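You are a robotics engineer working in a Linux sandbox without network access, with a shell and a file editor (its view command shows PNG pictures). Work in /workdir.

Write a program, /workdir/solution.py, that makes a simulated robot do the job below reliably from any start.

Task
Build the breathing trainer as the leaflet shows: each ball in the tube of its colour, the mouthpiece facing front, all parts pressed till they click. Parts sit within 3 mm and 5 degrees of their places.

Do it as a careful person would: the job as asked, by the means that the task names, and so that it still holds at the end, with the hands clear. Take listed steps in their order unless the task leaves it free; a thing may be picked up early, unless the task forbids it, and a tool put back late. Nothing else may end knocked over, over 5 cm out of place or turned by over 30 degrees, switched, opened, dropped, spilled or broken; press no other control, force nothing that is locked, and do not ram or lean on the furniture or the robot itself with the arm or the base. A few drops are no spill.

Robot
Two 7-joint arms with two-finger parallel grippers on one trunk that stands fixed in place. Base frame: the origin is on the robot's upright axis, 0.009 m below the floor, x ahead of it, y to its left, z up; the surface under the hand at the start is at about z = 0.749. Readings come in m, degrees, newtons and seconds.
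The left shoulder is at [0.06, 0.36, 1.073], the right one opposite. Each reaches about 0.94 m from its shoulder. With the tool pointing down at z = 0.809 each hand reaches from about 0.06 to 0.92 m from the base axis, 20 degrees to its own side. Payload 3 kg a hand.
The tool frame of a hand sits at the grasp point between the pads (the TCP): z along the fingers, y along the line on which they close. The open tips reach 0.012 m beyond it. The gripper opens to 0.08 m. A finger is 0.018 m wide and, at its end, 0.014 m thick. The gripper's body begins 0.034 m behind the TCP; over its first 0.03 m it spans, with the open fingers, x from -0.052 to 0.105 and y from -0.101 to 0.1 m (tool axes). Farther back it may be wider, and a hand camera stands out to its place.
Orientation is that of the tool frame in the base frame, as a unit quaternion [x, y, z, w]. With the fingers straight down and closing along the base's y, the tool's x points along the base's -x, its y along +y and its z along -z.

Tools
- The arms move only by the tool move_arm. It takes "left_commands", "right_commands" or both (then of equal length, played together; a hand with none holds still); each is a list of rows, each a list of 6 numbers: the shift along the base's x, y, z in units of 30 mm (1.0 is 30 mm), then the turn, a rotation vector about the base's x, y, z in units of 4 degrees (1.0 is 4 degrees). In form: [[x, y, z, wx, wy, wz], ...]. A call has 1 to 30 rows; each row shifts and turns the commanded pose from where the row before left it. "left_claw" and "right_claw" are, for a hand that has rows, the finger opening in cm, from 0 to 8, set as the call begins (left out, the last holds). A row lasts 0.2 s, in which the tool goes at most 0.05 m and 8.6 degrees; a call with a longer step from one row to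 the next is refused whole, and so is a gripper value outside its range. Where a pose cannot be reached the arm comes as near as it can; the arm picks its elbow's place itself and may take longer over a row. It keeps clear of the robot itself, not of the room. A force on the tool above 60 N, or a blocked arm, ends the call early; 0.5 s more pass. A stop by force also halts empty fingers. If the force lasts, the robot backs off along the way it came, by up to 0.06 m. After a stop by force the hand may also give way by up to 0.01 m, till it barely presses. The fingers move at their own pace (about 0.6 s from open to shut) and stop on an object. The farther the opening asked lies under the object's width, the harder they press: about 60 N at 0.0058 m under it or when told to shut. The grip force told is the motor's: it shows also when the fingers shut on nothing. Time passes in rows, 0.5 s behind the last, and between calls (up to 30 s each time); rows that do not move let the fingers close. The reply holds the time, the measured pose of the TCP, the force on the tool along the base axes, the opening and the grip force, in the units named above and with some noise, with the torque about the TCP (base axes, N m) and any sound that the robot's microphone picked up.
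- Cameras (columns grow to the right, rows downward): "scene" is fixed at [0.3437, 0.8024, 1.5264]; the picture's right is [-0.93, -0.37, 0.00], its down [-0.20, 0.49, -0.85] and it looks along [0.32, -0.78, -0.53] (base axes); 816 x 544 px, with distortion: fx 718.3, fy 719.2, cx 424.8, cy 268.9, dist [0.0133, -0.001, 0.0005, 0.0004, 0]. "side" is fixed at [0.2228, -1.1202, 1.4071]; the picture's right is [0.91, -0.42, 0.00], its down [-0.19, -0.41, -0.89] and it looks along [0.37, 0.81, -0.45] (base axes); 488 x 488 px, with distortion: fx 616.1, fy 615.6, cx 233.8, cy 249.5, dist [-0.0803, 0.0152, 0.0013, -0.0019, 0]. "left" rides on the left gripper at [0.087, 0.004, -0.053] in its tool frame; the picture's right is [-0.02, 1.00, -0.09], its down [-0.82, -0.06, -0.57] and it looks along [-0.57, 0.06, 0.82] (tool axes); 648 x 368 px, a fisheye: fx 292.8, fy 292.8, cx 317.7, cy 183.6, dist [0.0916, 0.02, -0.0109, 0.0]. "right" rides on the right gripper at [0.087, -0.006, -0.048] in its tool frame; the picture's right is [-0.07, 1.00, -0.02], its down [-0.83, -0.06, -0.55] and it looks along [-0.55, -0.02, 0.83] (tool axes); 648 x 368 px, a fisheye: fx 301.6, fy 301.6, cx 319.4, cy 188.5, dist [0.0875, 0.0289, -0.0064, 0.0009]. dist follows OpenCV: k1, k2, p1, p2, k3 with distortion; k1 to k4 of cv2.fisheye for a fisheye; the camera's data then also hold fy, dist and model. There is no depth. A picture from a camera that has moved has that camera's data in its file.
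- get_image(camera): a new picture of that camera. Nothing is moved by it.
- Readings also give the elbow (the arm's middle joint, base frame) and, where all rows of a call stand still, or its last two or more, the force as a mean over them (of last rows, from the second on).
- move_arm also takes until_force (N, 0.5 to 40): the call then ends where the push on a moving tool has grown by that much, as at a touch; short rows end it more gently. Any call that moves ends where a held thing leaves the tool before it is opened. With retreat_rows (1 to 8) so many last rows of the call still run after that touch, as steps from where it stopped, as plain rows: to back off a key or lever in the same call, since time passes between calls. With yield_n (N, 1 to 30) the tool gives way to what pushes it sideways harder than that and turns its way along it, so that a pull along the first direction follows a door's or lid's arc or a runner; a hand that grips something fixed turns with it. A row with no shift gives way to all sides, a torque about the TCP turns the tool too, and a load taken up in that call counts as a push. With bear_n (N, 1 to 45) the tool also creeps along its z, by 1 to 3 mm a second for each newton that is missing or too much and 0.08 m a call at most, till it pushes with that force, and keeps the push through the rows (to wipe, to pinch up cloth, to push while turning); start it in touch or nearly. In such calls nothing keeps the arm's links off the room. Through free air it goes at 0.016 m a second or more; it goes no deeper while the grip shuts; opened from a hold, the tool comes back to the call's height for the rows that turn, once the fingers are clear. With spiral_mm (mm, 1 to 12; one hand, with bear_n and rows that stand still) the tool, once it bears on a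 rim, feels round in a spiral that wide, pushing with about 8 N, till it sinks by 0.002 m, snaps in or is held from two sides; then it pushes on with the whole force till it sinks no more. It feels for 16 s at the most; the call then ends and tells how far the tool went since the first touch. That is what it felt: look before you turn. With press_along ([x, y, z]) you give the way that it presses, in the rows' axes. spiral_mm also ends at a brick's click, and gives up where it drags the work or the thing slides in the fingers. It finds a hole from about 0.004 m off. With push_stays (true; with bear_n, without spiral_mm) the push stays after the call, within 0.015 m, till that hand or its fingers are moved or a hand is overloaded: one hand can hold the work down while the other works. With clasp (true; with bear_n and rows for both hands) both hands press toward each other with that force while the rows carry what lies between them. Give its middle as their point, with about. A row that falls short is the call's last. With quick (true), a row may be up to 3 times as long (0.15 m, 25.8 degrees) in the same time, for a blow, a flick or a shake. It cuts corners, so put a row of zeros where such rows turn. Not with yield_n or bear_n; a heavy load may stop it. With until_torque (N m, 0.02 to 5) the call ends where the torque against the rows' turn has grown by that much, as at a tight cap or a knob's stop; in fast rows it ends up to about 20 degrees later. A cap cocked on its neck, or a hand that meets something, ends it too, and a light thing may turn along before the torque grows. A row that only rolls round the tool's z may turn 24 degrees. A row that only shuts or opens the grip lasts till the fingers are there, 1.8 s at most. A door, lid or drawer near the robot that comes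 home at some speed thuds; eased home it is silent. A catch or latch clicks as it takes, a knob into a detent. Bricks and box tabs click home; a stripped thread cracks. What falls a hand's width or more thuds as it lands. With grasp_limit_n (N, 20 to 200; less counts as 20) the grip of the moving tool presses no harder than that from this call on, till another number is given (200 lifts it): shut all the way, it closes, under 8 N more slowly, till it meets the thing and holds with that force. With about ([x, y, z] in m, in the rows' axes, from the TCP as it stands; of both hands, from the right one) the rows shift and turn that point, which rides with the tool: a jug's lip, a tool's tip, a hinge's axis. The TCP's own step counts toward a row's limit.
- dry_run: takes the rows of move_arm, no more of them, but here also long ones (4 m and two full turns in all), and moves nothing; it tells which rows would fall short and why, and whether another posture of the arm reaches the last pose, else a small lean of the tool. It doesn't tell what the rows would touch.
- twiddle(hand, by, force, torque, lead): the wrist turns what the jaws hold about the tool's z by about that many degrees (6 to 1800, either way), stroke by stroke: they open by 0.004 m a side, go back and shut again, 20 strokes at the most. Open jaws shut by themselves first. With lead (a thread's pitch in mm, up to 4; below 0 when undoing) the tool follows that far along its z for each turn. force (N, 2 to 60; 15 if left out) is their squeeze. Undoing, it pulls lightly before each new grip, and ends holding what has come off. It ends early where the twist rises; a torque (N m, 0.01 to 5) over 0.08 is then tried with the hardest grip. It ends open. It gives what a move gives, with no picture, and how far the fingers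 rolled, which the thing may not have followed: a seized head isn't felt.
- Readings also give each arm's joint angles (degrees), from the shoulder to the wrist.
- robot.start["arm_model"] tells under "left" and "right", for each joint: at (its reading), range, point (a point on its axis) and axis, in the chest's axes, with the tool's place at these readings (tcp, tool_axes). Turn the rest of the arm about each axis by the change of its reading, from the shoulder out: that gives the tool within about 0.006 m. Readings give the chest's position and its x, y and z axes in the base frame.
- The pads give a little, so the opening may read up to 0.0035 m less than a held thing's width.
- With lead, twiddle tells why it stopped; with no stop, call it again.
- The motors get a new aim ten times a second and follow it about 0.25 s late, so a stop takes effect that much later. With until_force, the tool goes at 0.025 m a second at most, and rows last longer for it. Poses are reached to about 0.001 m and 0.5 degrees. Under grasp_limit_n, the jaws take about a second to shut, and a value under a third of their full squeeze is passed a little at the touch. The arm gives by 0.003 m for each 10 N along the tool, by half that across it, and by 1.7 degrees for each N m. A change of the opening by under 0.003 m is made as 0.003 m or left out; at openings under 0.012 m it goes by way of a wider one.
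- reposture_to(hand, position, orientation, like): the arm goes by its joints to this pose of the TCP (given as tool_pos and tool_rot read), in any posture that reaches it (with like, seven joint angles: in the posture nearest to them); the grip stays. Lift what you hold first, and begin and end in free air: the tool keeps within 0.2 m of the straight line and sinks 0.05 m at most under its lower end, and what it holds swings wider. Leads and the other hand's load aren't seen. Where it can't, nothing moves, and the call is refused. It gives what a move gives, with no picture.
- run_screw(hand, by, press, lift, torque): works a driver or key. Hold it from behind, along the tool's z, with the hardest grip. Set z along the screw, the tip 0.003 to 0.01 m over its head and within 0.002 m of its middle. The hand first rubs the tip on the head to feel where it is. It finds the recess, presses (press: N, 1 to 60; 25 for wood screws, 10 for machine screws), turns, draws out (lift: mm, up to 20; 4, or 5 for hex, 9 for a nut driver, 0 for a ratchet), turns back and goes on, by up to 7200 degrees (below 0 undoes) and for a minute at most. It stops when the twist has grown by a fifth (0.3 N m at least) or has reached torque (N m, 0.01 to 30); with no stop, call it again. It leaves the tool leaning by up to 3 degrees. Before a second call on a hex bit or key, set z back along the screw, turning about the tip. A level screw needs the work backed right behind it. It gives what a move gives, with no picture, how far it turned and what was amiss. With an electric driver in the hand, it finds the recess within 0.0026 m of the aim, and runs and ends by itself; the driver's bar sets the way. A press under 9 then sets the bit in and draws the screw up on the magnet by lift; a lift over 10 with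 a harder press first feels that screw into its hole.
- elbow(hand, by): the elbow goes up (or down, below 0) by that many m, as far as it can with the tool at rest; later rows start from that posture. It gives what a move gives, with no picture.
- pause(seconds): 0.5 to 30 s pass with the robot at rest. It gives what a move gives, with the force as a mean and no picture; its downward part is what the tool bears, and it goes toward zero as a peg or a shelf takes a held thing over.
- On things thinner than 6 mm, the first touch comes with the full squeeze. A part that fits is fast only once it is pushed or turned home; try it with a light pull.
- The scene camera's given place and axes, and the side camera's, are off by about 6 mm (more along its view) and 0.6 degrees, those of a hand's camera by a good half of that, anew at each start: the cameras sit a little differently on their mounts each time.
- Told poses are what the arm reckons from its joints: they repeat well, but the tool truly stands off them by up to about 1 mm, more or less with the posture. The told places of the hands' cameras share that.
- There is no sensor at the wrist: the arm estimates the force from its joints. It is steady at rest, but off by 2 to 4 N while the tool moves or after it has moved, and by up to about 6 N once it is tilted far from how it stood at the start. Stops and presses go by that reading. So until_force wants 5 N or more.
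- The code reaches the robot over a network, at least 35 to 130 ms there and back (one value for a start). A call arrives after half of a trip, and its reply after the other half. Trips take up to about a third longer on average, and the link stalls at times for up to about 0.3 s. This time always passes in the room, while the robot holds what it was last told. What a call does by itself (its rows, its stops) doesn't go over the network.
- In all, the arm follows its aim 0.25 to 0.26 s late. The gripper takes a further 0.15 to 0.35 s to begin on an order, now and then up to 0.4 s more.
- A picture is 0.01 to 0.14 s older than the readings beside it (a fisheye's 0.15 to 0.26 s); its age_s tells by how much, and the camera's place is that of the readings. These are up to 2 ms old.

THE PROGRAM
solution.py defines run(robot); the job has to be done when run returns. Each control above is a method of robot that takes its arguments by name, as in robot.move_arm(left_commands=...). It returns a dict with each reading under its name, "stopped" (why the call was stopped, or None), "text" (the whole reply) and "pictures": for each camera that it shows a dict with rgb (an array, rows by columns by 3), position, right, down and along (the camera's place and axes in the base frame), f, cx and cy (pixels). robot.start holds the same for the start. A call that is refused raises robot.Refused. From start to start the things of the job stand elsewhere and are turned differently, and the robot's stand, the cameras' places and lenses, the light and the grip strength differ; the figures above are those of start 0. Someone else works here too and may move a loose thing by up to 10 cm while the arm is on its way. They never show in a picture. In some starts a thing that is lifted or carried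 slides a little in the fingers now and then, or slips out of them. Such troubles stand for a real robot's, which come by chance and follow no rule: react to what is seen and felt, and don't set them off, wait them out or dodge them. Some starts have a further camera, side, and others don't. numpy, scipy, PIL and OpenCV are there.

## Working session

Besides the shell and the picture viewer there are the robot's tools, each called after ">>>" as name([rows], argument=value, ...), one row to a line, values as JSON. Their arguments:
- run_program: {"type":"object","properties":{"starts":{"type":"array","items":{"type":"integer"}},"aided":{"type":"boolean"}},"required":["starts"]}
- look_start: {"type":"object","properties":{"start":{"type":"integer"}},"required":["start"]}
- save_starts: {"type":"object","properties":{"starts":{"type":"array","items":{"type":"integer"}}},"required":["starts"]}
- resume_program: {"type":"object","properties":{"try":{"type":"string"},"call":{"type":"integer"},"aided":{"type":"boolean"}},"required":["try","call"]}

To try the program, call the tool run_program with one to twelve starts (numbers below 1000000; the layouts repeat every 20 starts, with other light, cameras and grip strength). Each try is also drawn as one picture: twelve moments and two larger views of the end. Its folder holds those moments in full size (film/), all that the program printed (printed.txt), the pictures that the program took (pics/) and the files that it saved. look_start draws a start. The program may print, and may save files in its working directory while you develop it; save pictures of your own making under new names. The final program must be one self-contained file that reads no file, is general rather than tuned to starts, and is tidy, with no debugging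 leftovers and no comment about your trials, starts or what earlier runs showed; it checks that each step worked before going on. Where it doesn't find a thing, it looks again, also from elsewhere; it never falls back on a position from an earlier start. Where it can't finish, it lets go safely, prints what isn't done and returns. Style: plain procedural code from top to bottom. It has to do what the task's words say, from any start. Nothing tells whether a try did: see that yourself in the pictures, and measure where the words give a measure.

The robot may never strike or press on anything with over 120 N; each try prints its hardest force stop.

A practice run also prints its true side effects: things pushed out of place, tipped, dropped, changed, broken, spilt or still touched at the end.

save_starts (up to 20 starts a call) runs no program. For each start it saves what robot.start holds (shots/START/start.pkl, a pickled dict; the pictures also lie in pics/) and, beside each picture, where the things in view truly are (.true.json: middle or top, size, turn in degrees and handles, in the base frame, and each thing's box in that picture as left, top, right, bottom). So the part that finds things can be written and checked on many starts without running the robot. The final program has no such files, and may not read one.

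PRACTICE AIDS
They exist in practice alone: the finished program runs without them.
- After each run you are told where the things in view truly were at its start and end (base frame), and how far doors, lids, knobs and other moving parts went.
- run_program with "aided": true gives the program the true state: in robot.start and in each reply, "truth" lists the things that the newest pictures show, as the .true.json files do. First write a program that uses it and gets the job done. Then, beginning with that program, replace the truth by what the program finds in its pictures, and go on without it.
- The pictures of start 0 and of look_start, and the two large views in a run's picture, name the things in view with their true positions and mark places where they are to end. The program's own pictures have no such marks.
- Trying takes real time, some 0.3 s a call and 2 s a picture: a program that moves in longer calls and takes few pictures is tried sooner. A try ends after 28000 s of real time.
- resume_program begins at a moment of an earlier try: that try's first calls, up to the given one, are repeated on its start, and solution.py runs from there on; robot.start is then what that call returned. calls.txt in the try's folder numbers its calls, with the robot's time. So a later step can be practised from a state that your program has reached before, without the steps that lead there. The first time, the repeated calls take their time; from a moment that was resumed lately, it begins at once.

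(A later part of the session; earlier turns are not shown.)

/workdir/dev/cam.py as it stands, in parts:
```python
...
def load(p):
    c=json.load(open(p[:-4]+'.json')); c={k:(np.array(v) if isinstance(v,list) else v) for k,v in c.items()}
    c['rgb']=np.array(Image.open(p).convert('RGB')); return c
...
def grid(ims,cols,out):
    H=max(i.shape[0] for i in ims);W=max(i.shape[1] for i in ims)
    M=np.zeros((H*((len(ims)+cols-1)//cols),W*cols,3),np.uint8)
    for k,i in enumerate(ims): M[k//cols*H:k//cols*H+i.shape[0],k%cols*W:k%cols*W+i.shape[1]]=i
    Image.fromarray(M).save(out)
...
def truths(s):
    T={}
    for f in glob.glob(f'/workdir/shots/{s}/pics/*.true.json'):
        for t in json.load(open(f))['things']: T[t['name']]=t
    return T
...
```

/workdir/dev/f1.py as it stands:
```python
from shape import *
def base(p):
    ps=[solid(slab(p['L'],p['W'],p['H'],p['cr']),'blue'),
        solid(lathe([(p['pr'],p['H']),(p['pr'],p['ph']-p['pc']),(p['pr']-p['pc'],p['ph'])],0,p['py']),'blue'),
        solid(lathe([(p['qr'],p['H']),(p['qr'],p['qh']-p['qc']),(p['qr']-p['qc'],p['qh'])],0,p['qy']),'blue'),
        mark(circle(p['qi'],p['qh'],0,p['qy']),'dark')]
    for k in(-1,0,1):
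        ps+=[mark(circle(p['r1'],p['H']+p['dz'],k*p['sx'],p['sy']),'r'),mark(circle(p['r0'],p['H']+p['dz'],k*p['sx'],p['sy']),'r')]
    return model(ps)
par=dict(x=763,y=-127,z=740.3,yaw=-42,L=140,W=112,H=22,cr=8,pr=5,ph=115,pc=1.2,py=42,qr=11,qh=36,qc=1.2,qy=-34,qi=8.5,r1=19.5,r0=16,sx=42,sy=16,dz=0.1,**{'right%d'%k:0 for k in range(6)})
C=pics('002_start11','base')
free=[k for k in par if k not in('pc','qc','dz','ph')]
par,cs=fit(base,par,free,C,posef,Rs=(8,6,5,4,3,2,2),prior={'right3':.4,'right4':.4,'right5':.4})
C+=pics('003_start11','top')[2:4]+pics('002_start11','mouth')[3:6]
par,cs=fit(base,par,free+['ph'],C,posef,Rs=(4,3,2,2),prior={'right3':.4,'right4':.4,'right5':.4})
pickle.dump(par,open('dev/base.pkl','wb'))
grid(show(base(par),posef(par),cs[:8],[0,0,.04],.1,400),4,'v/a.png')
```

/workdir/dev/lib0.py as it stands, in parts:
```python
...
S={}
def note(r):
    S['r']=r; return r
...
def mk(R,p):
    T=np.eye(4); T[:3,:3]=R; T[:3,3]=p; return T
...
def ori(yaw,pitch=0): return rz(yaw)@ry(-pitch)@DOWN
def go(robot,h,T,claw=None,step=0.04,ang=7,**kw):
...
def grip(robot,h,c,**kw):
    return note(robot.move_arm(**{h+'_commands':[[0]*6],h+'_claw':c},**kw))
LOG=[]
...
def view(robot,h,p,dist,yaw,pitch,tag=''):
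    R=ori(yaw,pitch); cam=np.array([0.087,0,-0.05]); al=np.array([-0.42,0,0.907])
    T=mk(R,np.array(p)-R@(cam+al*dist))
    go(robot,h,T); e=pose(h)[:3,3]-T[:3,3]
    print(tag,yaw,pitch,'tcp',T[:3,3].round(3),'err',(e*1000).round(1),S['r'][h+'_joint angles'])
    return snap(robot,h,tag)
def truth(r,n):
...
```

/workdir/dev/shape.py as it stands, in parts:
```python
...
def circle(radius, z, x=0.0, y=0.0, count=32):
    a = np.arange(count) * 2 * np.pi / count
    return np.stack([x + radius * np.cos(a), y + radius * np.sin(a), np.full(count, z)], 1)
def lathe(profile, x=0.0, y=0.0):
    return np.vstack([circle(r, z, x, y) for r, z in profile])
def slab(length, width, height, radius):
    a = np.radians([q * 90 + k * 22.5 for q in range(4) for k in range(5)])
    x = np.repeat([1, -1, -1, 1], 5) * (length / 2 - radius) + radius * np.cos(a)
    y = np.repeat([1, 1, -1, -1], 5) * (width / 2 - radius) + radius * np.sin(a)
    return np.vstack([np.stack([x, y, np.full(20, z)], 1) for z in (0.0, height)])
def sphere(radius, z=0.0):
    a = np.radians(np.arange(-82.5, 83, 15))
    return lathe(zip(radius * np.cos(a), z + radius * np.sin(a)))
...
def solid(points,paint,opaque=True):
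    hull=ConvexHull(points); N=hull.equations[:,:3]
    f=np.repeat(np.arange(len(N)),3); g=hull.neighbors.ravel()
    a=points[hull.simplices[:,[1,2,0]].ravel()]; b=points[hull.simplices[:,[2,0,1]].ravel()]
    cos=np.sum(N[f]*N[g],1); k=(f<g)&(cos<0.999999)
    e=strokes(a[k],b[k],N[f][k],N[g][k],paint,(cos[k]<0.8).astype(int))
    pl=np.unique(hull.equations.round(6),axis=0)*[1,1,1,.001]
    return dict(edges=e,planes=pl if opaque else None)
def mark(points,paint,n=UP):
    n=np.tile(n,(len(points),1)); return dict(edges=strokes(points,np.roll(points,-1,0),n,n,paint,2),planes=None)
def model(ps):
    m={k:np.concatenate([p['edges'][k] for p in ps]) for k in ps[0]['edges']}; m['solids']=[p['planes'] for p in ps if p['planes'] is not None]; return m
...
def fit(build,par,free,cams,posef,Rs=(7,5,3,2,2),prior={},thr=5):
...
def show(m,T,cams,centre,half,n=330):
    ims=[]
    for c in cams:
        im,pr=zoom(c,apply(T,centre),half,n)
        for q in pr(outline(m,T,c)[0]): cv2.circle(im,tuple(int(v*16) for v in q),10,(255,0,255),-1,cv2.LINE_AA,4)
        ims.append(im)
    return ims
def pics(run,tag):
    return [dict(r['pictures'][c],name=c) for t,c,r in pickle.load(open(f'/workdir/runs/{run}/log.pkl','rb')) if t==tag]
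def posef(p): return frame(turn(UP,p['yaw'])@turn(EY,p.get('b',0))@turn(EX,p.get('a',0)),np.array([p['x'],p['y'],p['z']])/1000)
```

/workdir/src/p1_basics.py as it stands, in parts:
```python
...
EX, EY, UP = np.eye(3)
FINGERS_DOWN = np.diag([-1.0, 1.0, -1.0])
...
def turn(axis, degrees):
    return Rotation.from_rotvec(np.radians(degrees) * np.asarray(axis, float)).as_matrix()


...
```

```bash
cd /workdir; grep -v early runs/004_start11/printed.txt | head -33; cat > dev/t1.py <<'E'
from shape import *
for a,b in list(zip(pics('004_start11','early'),pics('004_start11','base')))+list(zip(pics('004_start11','base'),pics('004_start11','late'))):
    g=lambda c:cv2.cvtColor(c['rgb'],cv2.COLOR_RGB2GRAY)
    p=cv2.goodFeaturesToTrack(g(a)[:260],60,.05,8); q=cv2.calcOpticalFlowPyrLK(g(a),g(b),p,None)[0]
    print(np.median(np.linalg.norm(q-p,axis=2)).round(2),((a['position']-b['position'])*1000).round(1),a['age_s'],a['rgb'].mean((0,1)).round())
E
python3 dev/t1.py
```

```text
a 2.8 [0.75, -0.1271, 0.9386] [0.002, 1.0, 0.0, -0.001] [-0.8, -0.1, -1.3] 0.0799 0.1
b 3.9 [0.7499, -0.127, 0.9384] [0.002, 1.0, 0.0, -0.001] [-0.9, 0.0, -1.2] 0.0799 0.1
c 6.1 [0.75, -0.127, 0.9384] [0.002, 1.0, 0.0, -0.001] [-0.8, -0.1, -1.2] 0.0799 0.1
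a 8.9 [0.7641, -0.1242, 0.9002] [-0.385, 0.923, -0.002, 0.001] [0.8, 0.4, 0.1] 0.0799 0.1
b 10.1 [0.7642, -0.1244, 0.9003] [-0.385, 0.923, -0.002, 0.001] [0.8, 0.5, 0.1] 0.0799 0.1
c 12.2 [0.7642, -0.1244, 0.9003] [-0.385, 0.923, -0.002, 0.001] [0.8, 0.4, 0.1] 0.0799 0.1
a 14.3 [0.7627, -0.1571, 0.9734] [0.707, -0.707, -0.001, -0.001] [0.2, -0.2, 0.5] 0.0799 0.0
b 15.4 [0.7628, -0.1571, 0.9734] [-0.705, 0.709, 0.001, 0.001] [0.2, 0.0, 0.7] 0.0799 0.1
c 17.6 [0.7628, -0.1571, 0.9734] [-0.705, 0.709, 0.001, 0.001] [0.1, 0.0, 0.7] 0.0799 0.0
a 19.8 [0.7855, -0.1495, 0.9159] [0.921, -0.379, -0.08, -0.031] [0.0, -0.2, -0.2] 0.0799 0.0
b 21.0 [0.7855, -0.1496, 0.9162] [0.921, -0.38, -0.08, -0.032] [0.1, -0.5, -0.2] 0.0799 0.1
a 23.1 [0.7423, -0.1276, 0.9187] [0.996, 0.002, 0.087, 0.003] [-0.7, 0.9, -0.1] 0.0799 0.1
b 24.3 [0.7422, -0.1274, 0.9187] [0.996, 0.001, 0.086, 0.002] [-0.7, 1.1, 0.0] 0.0799 0.1
a 27.7 [0.7631, -0.1902, 0.8852] [-0.682, 0.683, 0.184, 0.183] [-0.1, 0.4, -0.6] 0.0799 0.1
b 28.9 [0.763, -0.1903, 0.8851] [0.684, -0.682, -0.184, -0.182] [0.1, 0.4, -0.8] 0.0799 0.1
a 31.1 [0.7139, -0.1815, 0.8797] [-0.386, 0.873, 0.12, 0.273] [-0.2, -0.6, -2.0] 0.0799 0.0
b 32.3 [0.7142, -0.1818, 0.8797] [-0.387, 0.872, 0.12, 0.273] [-0.2, -0.4, -1.8] 0.0799 0.0
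a 34.4 [0.7004, -0.127, 0.8855] [0.003, 0.965, 0.001, 0.262] [-0.6, -0.1, -0.5] 0.0799 0.1
b 35.5 [0.7, -0.1266, 0.885] [0.001, 0.965, 0.0, 0.262] [-0.5, -0.4, -0.3] 0.0799 0.0
a 38.0 [0.7648, -0.1289, 0.9009] [0.383, 0.924, 0.0, -0.002] [0.0, 0.4, 0.4] 0.0799 0.1
b 39.2 [0.7646, -0.1288, 0.901] [0.383, 0.924, 0.0, -0.002] [0.2, 0.2, 0.6] 0.0799 0.0
a 40.9 [0.7607, -0.1132, 0.9373] [0.643, 0.766, 0.001, -0.002] [0.4, -0.8, -0.7] 0.0799 0.0
b 42.0 [0.7609, -0.1133, 0.9378] [0.642, 0.767, 0.0, -0.002] [0.5, -0.9, -0.7] 0.0799 0.1
over 46.5 [0.791, -0.0966, 0.8901] [-0.408, 0.913, 0.001, -0.001] [-0.8, -0.1, -1.0] 0.04 0.0
over 47.4 [0.7918, -0.0955, 0.8902] [-0.404, 0.915, 0.001, 0.002] [0.0, -0.7, -0.7] 0.04 0.1
over 48.2 [0.7913, -0.096, 0.8898] [-0.408, 0.913, 0.001, 0.002] [0.5, 0.0, -0.8] 0.04 0.2
zero 49.0 [0.7912, -0.0965, 0.8897] [-0.408, 0.913, 0.0, 0.001] [0.5, -0.4, -0.8] 0.04 0.1
zero 49.8 [0.7912, -0.0965, 0.8897] [-0.408, 0.913, 0.0, 0.001] [0.5, -0.4, -0.9] 0.04 0.1
zero 50.6 [0.7912, -0.0965, 0.8897] [-0.408, 0.913, 0.0, 0.001] [0.5, -0.4, -0.8] 0.04 0.1
at 52.0 [0.7908, -0.096, 0.8303] [-0.408, 0.913, 0.0, 0.001] [0.4, 1.0, 0.4] 0.04 0.1
shut 53.4 [0.791, -0.0962, 0.8302] [-0.404, 0.915, 0.001, 0.0] [0.6, 0.7, 0.0] 0.0119 31.2
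up 56.4 [0.7918, -0.0958, 0.8696] [-0.408, 0.913, -0.002, -0.001] [0.0, 0.3, -0.7] 0.0119 30.9
{'name': 'trainer base', 'centre': [0.764, -0.128, 0.838], 'size': [0.14, 0.112, 0.115], 'yaw': -42.0, 'tilt': 1, 'foot_top_z': [0.779, 0.896]}
1.14 [0.1 0.  0.1] 0.209 [158. 151. 145.]
0.39 [0.  0.1 0. ] 0.21 [156. 154. 152.]
2.83 [ 0.1 -0.2  0. ] 0.203 [143. 141. 140.]
1.16 [-0.3  0.3 -1.1] 0.203 [137. 135. 133.]
1.78 [0.2 0.  0.4] 0.206 [145. 139. 135.]
2.09 [-0.2  0.1  0. ] 0.205 [132. 135. 137.]
1.06 [-0.2  0.1 -0.2] 0.197 [155. 157. 156.]
1.57 [0.2 0.3 0.4] 0.206 [156. 154. 152.]
0.83 [ 0.3  0.1 -0.2] 0.182 [150. 147. 145.]
1.92 [0.2 0.4 0.3] 0.21 [153. 152. 151.]
0.57 [0. 0. 0.] 0.203 [142. 136. 130.]
0.11 [0. 0. 0.] 0.194 [149. 147. 145.]
0.17 [0. 0. 0.] 0.184 [140. 139. 137.]
```

```bash
cd /workdir; sed -i 's/^    return snap(robot,h,tag)/    note(robot.pause(seconds=1.0)); return snap(robot,h,tag)/; s/^    print(tag,yaw,pitch.*$/    if abs(e).max()>0.003: print(tag,yaw,pitch,e)/' dev/lib0.py; cat dev/lib0.py > solution.py; cat >> solution.py <<'E'
def run(robot):
    note(robot.start)
    h='left'
    for yaw,pitch in [(0,-25),(0,0),(-30,20),(-69,35),(-69,0),(20,-10),(80,0)]:
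        view(robot,h,[0.634,0.046,0.755],0.16,yaw,pitch,'tube')
    go(robot,h,mk(ori(0),[0.65,0.15,0.98]))
    for yaw,pitch in [(0,10),(0,30),(0,45),(30,30)]:
        view(robot,h,[0.852,0.195,0.81],0.19,yaw,pitch,'stand')
    go(robot,h,mk(ori(0),[0.55,0.3,1.05]))
    h='right'
    for k,(yaw,pitch,d) in enumerate([(0,0,.24),(45,0,.2),(90,0,.28),(135,10,.22),(180,-10,.22),(90,30,.2),(48,35,.2),(0,30,.2),(-45,0,.2),(-80,0,.24)]):
        view(robot,h,[0.763,-0.127,0.77],d,yaw,pitch,'base')
    go(robot,h,mk(ori(0),[0.6,-0.27,0.95]))
    for yaw,pitch in [(0,-25),(0,0),(0,25),(45,25),(34,50),(90,25),(90,50),(135,25),(180,10),(90,0),(-45,20),(-90,10)]:
        view(robot,h,[0.62,-0.27,0.765],0.16,yaw,pitch,'mouth')
    go(robot,h,mk(ori(0),[0.6,-0.15,0.98]))
    print(S['r']['right_joint angles']); r=note(robot.elbow(hand=h,by=0.2)); print(r['time'],r['right_joint angles'],r['right_tool_pos'],r['text'].split('\n')[-1])
    for yaw,pitch in [(0,-25),(0,0),(48,30),(90,20),(0,0),(-42,20)]:
        view(robot,h,[0.606,-0.147,0.755],0.18,yaw,pitch,'top')
    go(robot,h,mk(ori(-42),[0.606,-0.147,0.82]))
    go(robot,h,mk(ori(-42),[0.606,-0.147,0.755]),step=0.015)
    r=grip(robot,h,0); print(r['right_grip_width'],r['right_grasp_force'],r['right_ft_force'])
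    r=grip(robot,h,0,grasp_limit_n=200); print(r['right_grip_width'],r['right_grasp_force'],r['right_ft_force'])
    go(robot,h,mk(ori(-42),[0.606,-0.147,0.95]))
    r=go(robot,h,mk(ori(60,70),[0.55,-0.1,1.05]))
    for yaw,pitch in [(-70,40),(-90,60),(-110,75),(-120,85),(-140,70),(-120,55)]:
        view(robot,'left',[0.55,-0.1,1.03],0.19,yaw,pitch,'under')
    for yaw,pitch in [(-120,85),(-70,65),(-30,65)]:
        view(robot,'left',[0.52,-0.15,1.05],0.32,yaw,pitch,'hand')
    LOG.append(('pose','right',S['r']))
    go(robot,'left',mk(ori(-70,60),[0.55,0.1,1.05]))
    for y in (0.0,-0.03,-0.05):
        r=go(robot,'left',mk(ori(-90,70),[0.56,y,1.05])); print(y,r['left_tool_pos'],r['text'].split('\n')[-1])
    print(robot.dry_run(left_commands=[[0,-.2,0,0,0,0]]*12)['text'])
    pickle.dump(LOG,open('log.pkl','wb'))
E
```

```text
(no output)
```

>>> run_program(starts=[11], aided=true)

```text
start 11: the program ran to its end; ended at 211 s after 160 calls; force stops 0; side effects: bt top is still touched; picture: runs/005_start11/film.png
truly, at the start (base frame, m): trainer base middle [0.763, -0.127, 0.798], turned -42.0 degrees; red ball middle [0.755, -0.393, 0.76], turned -126.0 degrees; yellow ball middle [0.618, -0.296, 0.751], turned 95.0 degrees; green ball middle [0.757, -0.348, 0.76], turned -116.0 degrees; red banded tube middle [0.852, 0.195, 0.793], turned -90.0 degrees; yellow banded tube middle [0.817, 0.081, 0.755], turned -19.0 degrees; green banded tube middle [0.634, 0.046, 0.755], turned 111.0 degrees; trainer top middle [0.606, -0.147, 0.749], turned 138.0 degrees; breath filter middle [0.586, -0.294, 0.764], turned 147.0 degrees; mouthpiece middle [0.655, -0.25, 0.766], turned -146.0 degrees; ball holder middle [0.757, -0.348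, 0.746], turned -92.0 degrees; grooved post middle [0.824, 0.317, 0.83], turned -55.0 degrees; grooved post middle [0.783, 0.375, 0.83], turned -55.0 degrees; burn gel box middle [0.614, -0.553, 0.757], turned -79.0 degrees; blue dust cap middle [0.716, 0.289, 0.748], turned -63.0 degrees; white dust cap middle [0.563, 0.276, 0.748], turned -89.0 degrees
truly, at the end (base frame, m): trainer base middle [0.763, -0.127, 0.798], turned -42.0 degrees; red ball middle [0.755, -0.393, 0.76], turned -126.0 degrees; yellow ball middle [0.618, -0.296, 0.751], turned 95.0 degrees; green ball middle [0.757, -0.348, 0.76], turned -116.0 degrees; red banded tube middle [0.852, 0.195, 0.793], turned -90.0 degrees; yellow banded tube middle [0.817, 0.081, 0.755], turned -19.0 degrees; green banded tube middle [0.634, 0.046, 0.755], turned 111.0 degrees; trainer top middle [0.552, -0.095, 1.046], turned -118.0 degrees; breath filter middle [0.586, -0.294, 0.764], turned 147.0 degrees; mouthpiece middle [0.655, -0.25, 0.766], turned -146.0 degrees; ball holder middle [0.757, -0.348, 0.746], turned -92.0 degrees; white dust cap middle [0.563, 0.276, 0.748], turned -89.0 degrees
[59.1, 14.6, -39.4, 117.7, 11.3, 51.8, 13.3]
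136.3 [59.1, 14.6, -39.4, 117.7, 11.3, 51.7, 13.5] [0.6001, -0.1497, 0.9798] chest axes: [[1.0, 0.0, 0.0], [0.0, 1.0, 0.0], [0.0, 0.0, 1.0]]
0.0572 30.9 [-0.6, -0.5, 3.3]
0.0572 31.0 [-0.3, 0.8, 2.3]
0.0 [0.5594, -0.0016, 1.0499] chest axes: [[1.0, -0.0001, 0.0002], [0.0001, 1.0, 0.0], [-0.0002, 0.0, 1.0]]
-0.03 [0.5609, -0.0289, 1.0499] chest axes: [[1.0, -0.0001, 0.0], [0.0001, 1.0, 0.0001], [0.0, -0.0001, 1.0]]
-0.05 [0.5596, -0.0501, 1.05] chest axes: [[1.0, 0.0, 0.0], [0.0, 1.0, 0.0], [0.0, 0.0, 1.0]]
every row is in reach
```

```bash
cd /workdir; python3 - <<'E'
s=open('dev/f1.py').read()
s=s[:s.index("par=dict")]+'''par=dict(x=763,y=-127,z=740.3,yaw=-42.4,L=140,W=112,H=24,cr=8,pr=6,ph=115,pc=1.5,py=43,qr=11,qh=39,qc=1.2,qy=-35,qi=8.3,r1=21,r0=15.5,sx=42.5,sy=16,dz=0.1,**{'right%d'%k:0 for k in range(6)})
par.update(right0=3.5,right3=.3)
C=pics('005_start11','base')
free=[k for k in par if k not in('pc','qc','dz','r1','r0')]
par,cs=fit(base,par,free,C,posef,Rs=(5,4,3,2),prior={'right3':.4,'right4':.4,'right5':.4})
par.update(r1=20,r0=16.3)
par,cs=fit(base,par,free+['r1','r0'],C,posef,Rs=(2,2,2),prior={'right3':.4,'right4':.4,'right5':.4})
pickle.dump(par,open('dev/base.pkl','wb'))
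grid(show(base(par),posef(par),cs[1:9],[0,0,.03],.08,400),4,'v/a.png')
for c in C: fit(base,par,['x','y','z'],[c],posef,Rs=(2,))
'''
open('dev/f1.py','w').write(s)
E
time python3 dev/f1.py
```

```text
n 7406 med 0.416 {'x': 761.67, 'y': -127.41, 'z': 739.1, 'yaw': -42.39, 'L': 142.75, 'W': 114.13, 'H': 24.85, 'cr': 7.36, 'pr': 5.98, 'ph': 118.39, 'py': 44.26, 'qr': 10.59, 'qh': 39.32, 'qy': -35.91, 'qi': 8.13, 'sx': 44.2, 'sy': 14.62, 'right0': 3.23, 'right1': 0.43, 'right2': -8.26, 'right3': 0.16, 'right4': 0.2, 'right5': -0.26}
n 8360 med 0.329 {'x': 761.68, 'y': -127.36, 'z': 739.75, 'yaw': -42.49, 'L': 140.41, 'W': 112.25, 'H': 24.41, 'cr': 7.55, 'pr': 5.88, 'ph': 116.25, 'py': 43.5, 'qr': 10.41, 'qh': 38.64, 'qy': -35.3, 'qi': 7.94, 'sx': 43.38, 'sy': 14.26, 'right0': 3.34, 'right1': -0.44, 'right2': -4.64, 'right3': 0.09, 'right4': 0.15, 'right5': -0.2, 'r1': 20.45, 'r0': 16.4}
n 874 med 0.172 {'x': 761.54, 'y': -127.4, 'z': 739.8}
n 849 med 0.217 {'x': 761.63, 'y': -127.44, 'z': 739.89}
n 891 med 0.17 {'x': 761.63, 'y': -127.23, 'z': 739.45}
n 823 med 0.221 {'x': 761.51, 'y': -126.95, 'z': 739.88}
n 793 med 0.183 {'x': 761.43, 'y': -127.54, 'z': 739.34}
n 848 med 0.245 {'x': 761.81, 'y': -127.43, 'z': 739.77}
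n 835 med 0.229 {'x': 761.9, 'y': -127.34, 'z': 739.32}
n 839 med 0.252 {'x': 761.79, 'y': -127.67, 'z': 740.3}
n 780 med 0.206 {'x': 761.82, 'y': -126.67, 'z': 740.76}
n 834 med 0.19 {'x': 761.42, 'y': -126.79, 'z': 740.1}
real	0m12.082s
user	0m12.811s
sys	0m0.258s
```

View /workdir/v/a.png

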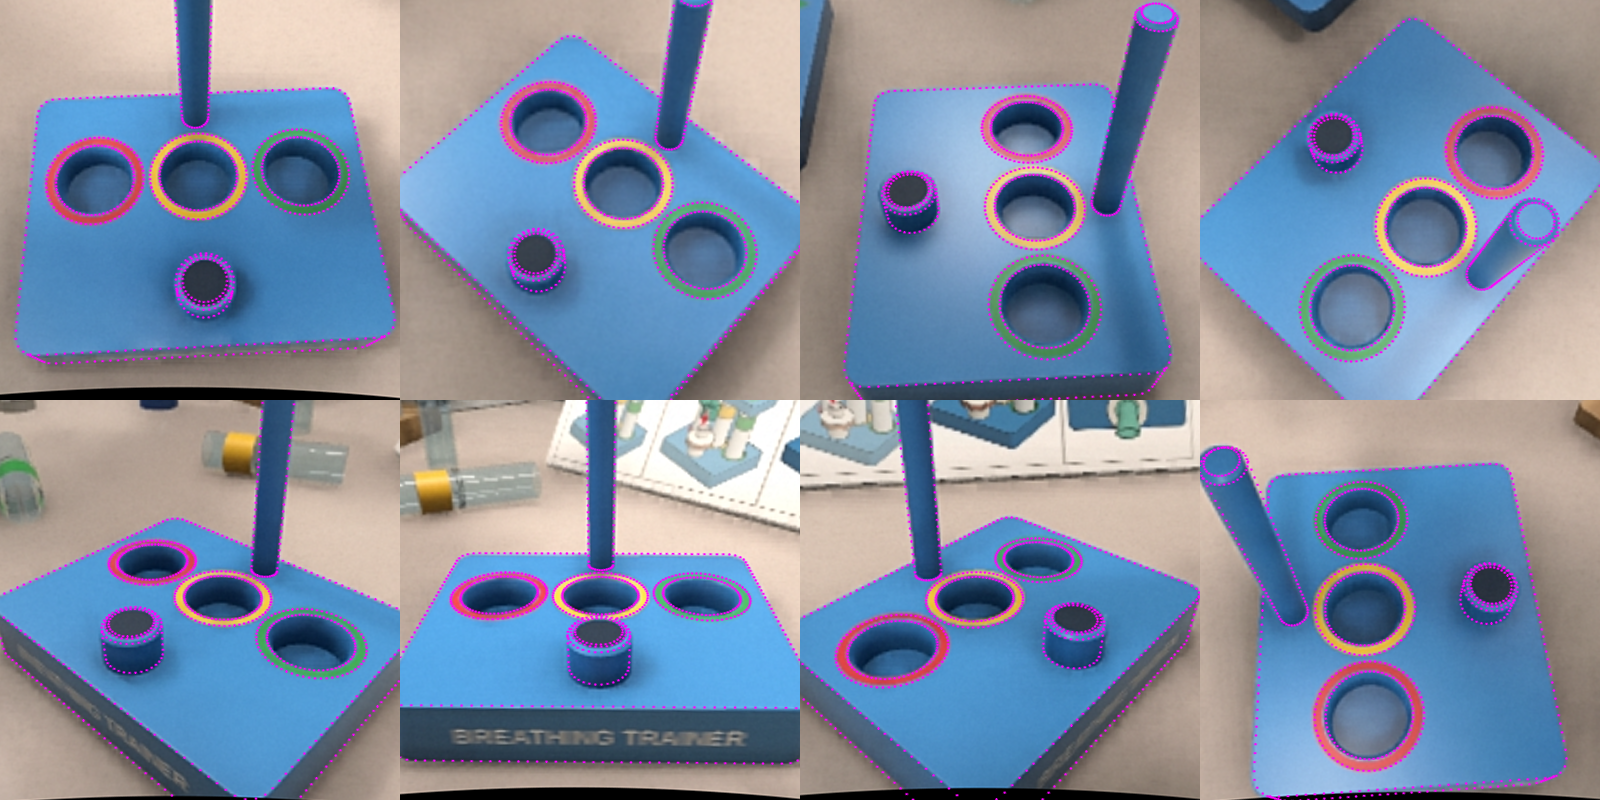

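```bash
cd /workdir; cat > dev/f2.py <<'E'
from shape import *
from cam import truths
exec(open('dev/f1.py').read().split('par=dict')[0])
A=np.array([sum([truths(s)[n]['size'] for n in('trainer base','red ball','red banded tube','trainer top','breath filter','mouthpiece')],[]) for s in range(20) if s!=2])
sc=A.sum(1)/A.sum(1).mean()*A[:,0].mean()/0.140; print((A/sc[:,None]).mean(0).round(5)*1000); print(sc.round(3))
par=pickle.load(open('dev/base.pkl','rb'))
C=pics('005_start11','base')+pics('005_start11','top')[1:]+pics('005_start11','mouth')[2:8]
free=[k for k in par if k not in('L','dz')]; par['L']=140.0
par,cs=fit(base,par,free,C,posef,Rs=(2,2,2),prior={'right3':.4,'right4':.4,'right5':.4})
cal={k:v for k,v in par.items() if k.startswith('right')}
par.update({'left%d'%k:0 for k in range(6)})
C=pics('005_start11','tube')[1:5]+pics('005_start11','stand')[:3]
par,cs=fit(base,par,['left%d'%k for k in range(6)],C,posef,Rs=(8,6,4,3,2,2),prior={'left3':.4,'left4':.4,'left5':.4})
cal.update({k:v for k,v in par.items() if k.startswith('left')}); pickle.dump(cal,open('dev/cal.pkl','wb'))
E
python3 dev/f2.py; cat > dev/f3.py <<'E'
from shape import *
cal=pickle.load(open('dev/cal.pkl','rb')); ims=[]
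def top(p):
    ps=[solid(slab(p['L'],p['W'],p['H'],p['cr']),'blue'),mark(circle(p['hr'],0,0,p['py']),'',-UP)]
    for k in(-1,0,1):
        ps+=[mark(circle(p['tr'],p['H'],count=3)@turn(UP,-90).T+[k*p['sx'],p['ty'],0],'r'),mark(circle(p['r0'],0,k*p['sx'],p['sy']),'r',-UP)]
    return model(ps)
par=dict(x=605,y=-147,z=740,yaw=138,L=128,W=58,H=18,cr=8,tr=9,sx=43.2,ty=-14,r0=16.4,sy=-10,py=19,hr=7.5,**cal)
C=pics('005_start11','top')
par,cs=fit(top,par,'x y z yaw L W H cr tr sx ty'.split(),C,posef); ims+=show(top(par),posef(par),cs[1:3],[0,0,.01],.075)
R=Rotation.from_quat([-0.409, 0.711, 0.286, 0.494]).as_matrix()@FINGERS_DOWN@turn(UP,180); e=Rotation.from_matrix(R).as_euler('ZYX',degrees=True); o=np.array([552,-95,1046])-R[:,2]*9
par.update(x=o[0],y=o[1],z=o[2],yaw=e[0],b=e[1],a=e[2])
par,cs=fit(top,par,'x y z yaw a b'.split(),pics('005_start11','under')[1:],posef,Rs=(8,6,4))
par,cs=fit(top,par,'x y z yaw a b r0 sy py hr left0 left1 left2'.split(),pics('005_start11','under')[1:],posef,Rs=(4,3,2,2),thr=3); ims+=show(top(par),posef(par),cs[1:3],[0,0,.01],.07)
def tube(p):
    return model([solid(lathe([(p['r'],0),(p['r'],p['L'])]),'',False),solid(lathe([(p['rb'],p['b0']),(p['rb'],p['b1'])]),'')])
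par=dict(x=852,y=195,z=740,yaw=0,r=14.3,rb=14.5,L=105,b0=68,b1=90,**cal)
par,cs=fit(tube,par,'x y r rb b0 b1 L'.split(),pics('005_start11','stand'),posef,thr=3); ims+=show(tube(par),posef(par),cs[1:3],[0,0,.055],.06)
d=turn(UP,-69)@EX*52.5
par.update(x=634-d[0],y=46-d[1],z=754.7,yaw=-69,b=90)
par,cs=fit(tube,par,'x y z yaw r rb b0 b1 L left0 left1'.split(),pics('005_start11','tube'),posef,thr=3); ims+=show(tube(par),posef(par),cs[1:3],[0,0,.055],.06)
def filt(p):
    return model([solid(lathe([(p['r0'],0),(p['r0'],p['z1'])]),''),solid(lathe([(p['r0'],p['z0']),(p['R'],p['z1']),(p['R'],p['z2']),(p['r1'],p['z3'])]),''),
      solid(lathe([(p['R']+.1,p['b0']),(p['R']+.1,p['b1'])]),''),solid(lathe([(p['r1'],p['z3']),(p['r1'],p['H']-1.5),(p['r1']-1.2,p['H'])]),''),mark(circle(p['ri'],p['H']),'')])
par=dict(x=585,y=-294,z=740,yaw=0,r0=13.5,z0=17,z1=21,z2=30,z3=34,R=24,r1=10.5,b0=23.5,b1=27.5,H=48,ri=8,**cal)
par,cs=fit(filt,par,'x y r0 z1 z2 z3 R r1 b0 b1 H ri'.split(),pics('005_start11','mouth'),posef,Rs=(4,3,3,2,2)); ims+=show(filt(par),posef(par),[cs[k] for k in(3,5,6,9)],[0,0,.025],.035)
def mouth(p):
    Rr=turn(EX,p['ang']); c=np.array([0,0,p['zc']])
    def ring(a,b,t): return (circle(1,0)*[a,b,0]+[0,0,t])@Rr.T+c
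    return model([solid(lathe([(p['r0'],0),(p['r0'],p['z0']),(p['r1'],p['z1'])]),''),solid(sphere(p['rs'],p['zs']),''),
      solid(np.vstack([ring(p['a0'],p['b0'],6),ring(p['a1'],p['b1'],p['t1'])]),''),solid(np.vstack([ring(p['a2'],p['b2'],p['t1']),ring(p['a2'],p['b2'],p['t2'])]),''),mark(ring(p['a3'],p['b3'],p['t2']),'',Rr[:,2])])
d=turn(UP,-146)@EY*9.7
par=dict(x=654+d[0],y=-250+d[1],z=740,yaw=-146,r0=13.5,z0=17,r1=11,z1=20,rs=11,zs=24,zc=24,ang=52,a0=11,b0=10,a1=14,b1=8.5,t1=31,t2=34,a2=14.8,b2=9.3,a3=12,b3=6.5,**cal)
par,cs=fit(mouth,par,[k for k in par if k not in cal and k!='z'],pics('005_start11','mouth'),posef,Rs=(6,4,3,3,2,2,2)); ims+=show(mouth(par),posef(par),[cs[k] for k in(0,2,3,4,6,7,9,11)],[0,-.008,.027],.035)
grid(ims,5,'v/a.png')
E
time python3 dev/f3.py
```

```text
[140.   112.04 115.11  21.08  21.08  21.08  29.05  29.05 104.91 127.93
  57.95  17.91  47.95  47.95  47.95  29.47  46.6   51.44]
[1.048 1.059 1.028 1.079 0.99  1.022 0.956 0.942 0.944 0.993 1.    0.928
 1.027 1.075 1.036 1.057 1.03  0.966 1.026]
n 14898 med 0.347 {'x': 761.67, 'y': -127.52, 'z': 741.2, 'yaw': -42.27, 'W': 111.04, 'H': 23.31, 'cr': 8.96, 'pr': 5.8, 'ph': 113.99, 'pc': 1.37, 'py': 43.17, 'qr': 10.6, 'qh': 37.6, 'qc': 1.92, 'qy': -35.47, 'qi': 8.07, 'r1': 20.21, 'r0': 16.13, 'sx': 42.87, 'sy': 14.27, 'right0': 2.67, 'right1': -0.6, 'right2': -2.34, 'right3': 0.15, 'right4': 0.34, 'right5': -0.32}
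n 2643 med 0.675 {'left0': 3.7, 'left1': 5.67, 'left2': -2.86, 'left3': 0.35, 'left4': -0.16, 'left5': -0.1}
n 1281 med 0.294 {'x': 605.01, 'y': -147.1, 'z': 741.18, 'yaw': 138.24, 'L': 127.26, 'W': 57.37, 'H': 17.47, 'cr': 7.81, 'tr': 11.49, 'sx': 42.97, 'ty': -11.51}
n 1840 med 0.461 {'x': 555.86, 'y': -87.63, 'z': 1042.41, 'yaw': -119.72, 'a': 0.83, 'b': 69.3}
n 1834 med 0.264 {'x': 555.57, 'y': -86.97, 'z': 1043.86, 'yaw': -119.64, 'a': 0.94, 'b': 69.83, 'r0': 16.59, 'sy': -10.05, 'py': 18.87, 'hr': 7.98, 'left0': 3.1, 'left1': 7.12, 'left2': -4.44}
n 622 med 0.317 {'x': 852.12, 'y': 193.46, 'r': 13.74, 'rb': 14.48, 'b0': 65.93, 'b1': 87.65, 'L': 104.29}
n 1020 med 0.335 {'x': 615.18, 'y': 93.79, 'z': 754.97, 'yaw': -68.97, 'r': 14.32, 'rb': 14.61, 'b0': 64.89, 'b1': 86.51, 'L': 102.95, 'left0': 4.08, 'left1': 6.2}
n 3190 med 0.448 {'x': 585.72, 'y': -294.21, 'r0': 14.06, 'z1': 20.77, 'z2': 30.66, 'z3': 34.58, 'R': 24.07, 'r1': 10.94, 'b0': 23.76, 'b1': 27.65, 'H': 48.66, 'ri': 8.77}
n 1924 med 0.45 {'x': 659.9, 'y': -256.96, 'yaw': -145.97, 'r0': 14.34, 'z0': 19.55, 'r1': 11.0, 'z1': 20.0, 'rs': 10.79, 'zs': 22.78, 'zc': 25.57, 'ang': 55.24, 'a0': 11.31, 'b0': 8.43, 'a1': 13.96, 'b1': 9.07, 't1': 29.42, 't2': 31.97, 'a2': 14.65, 'b2': 10.29, 'a3': 11.76, 'b3': 7.83}
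real	0m14.547s
user	0m14.346s
sys	0m0.135s
```

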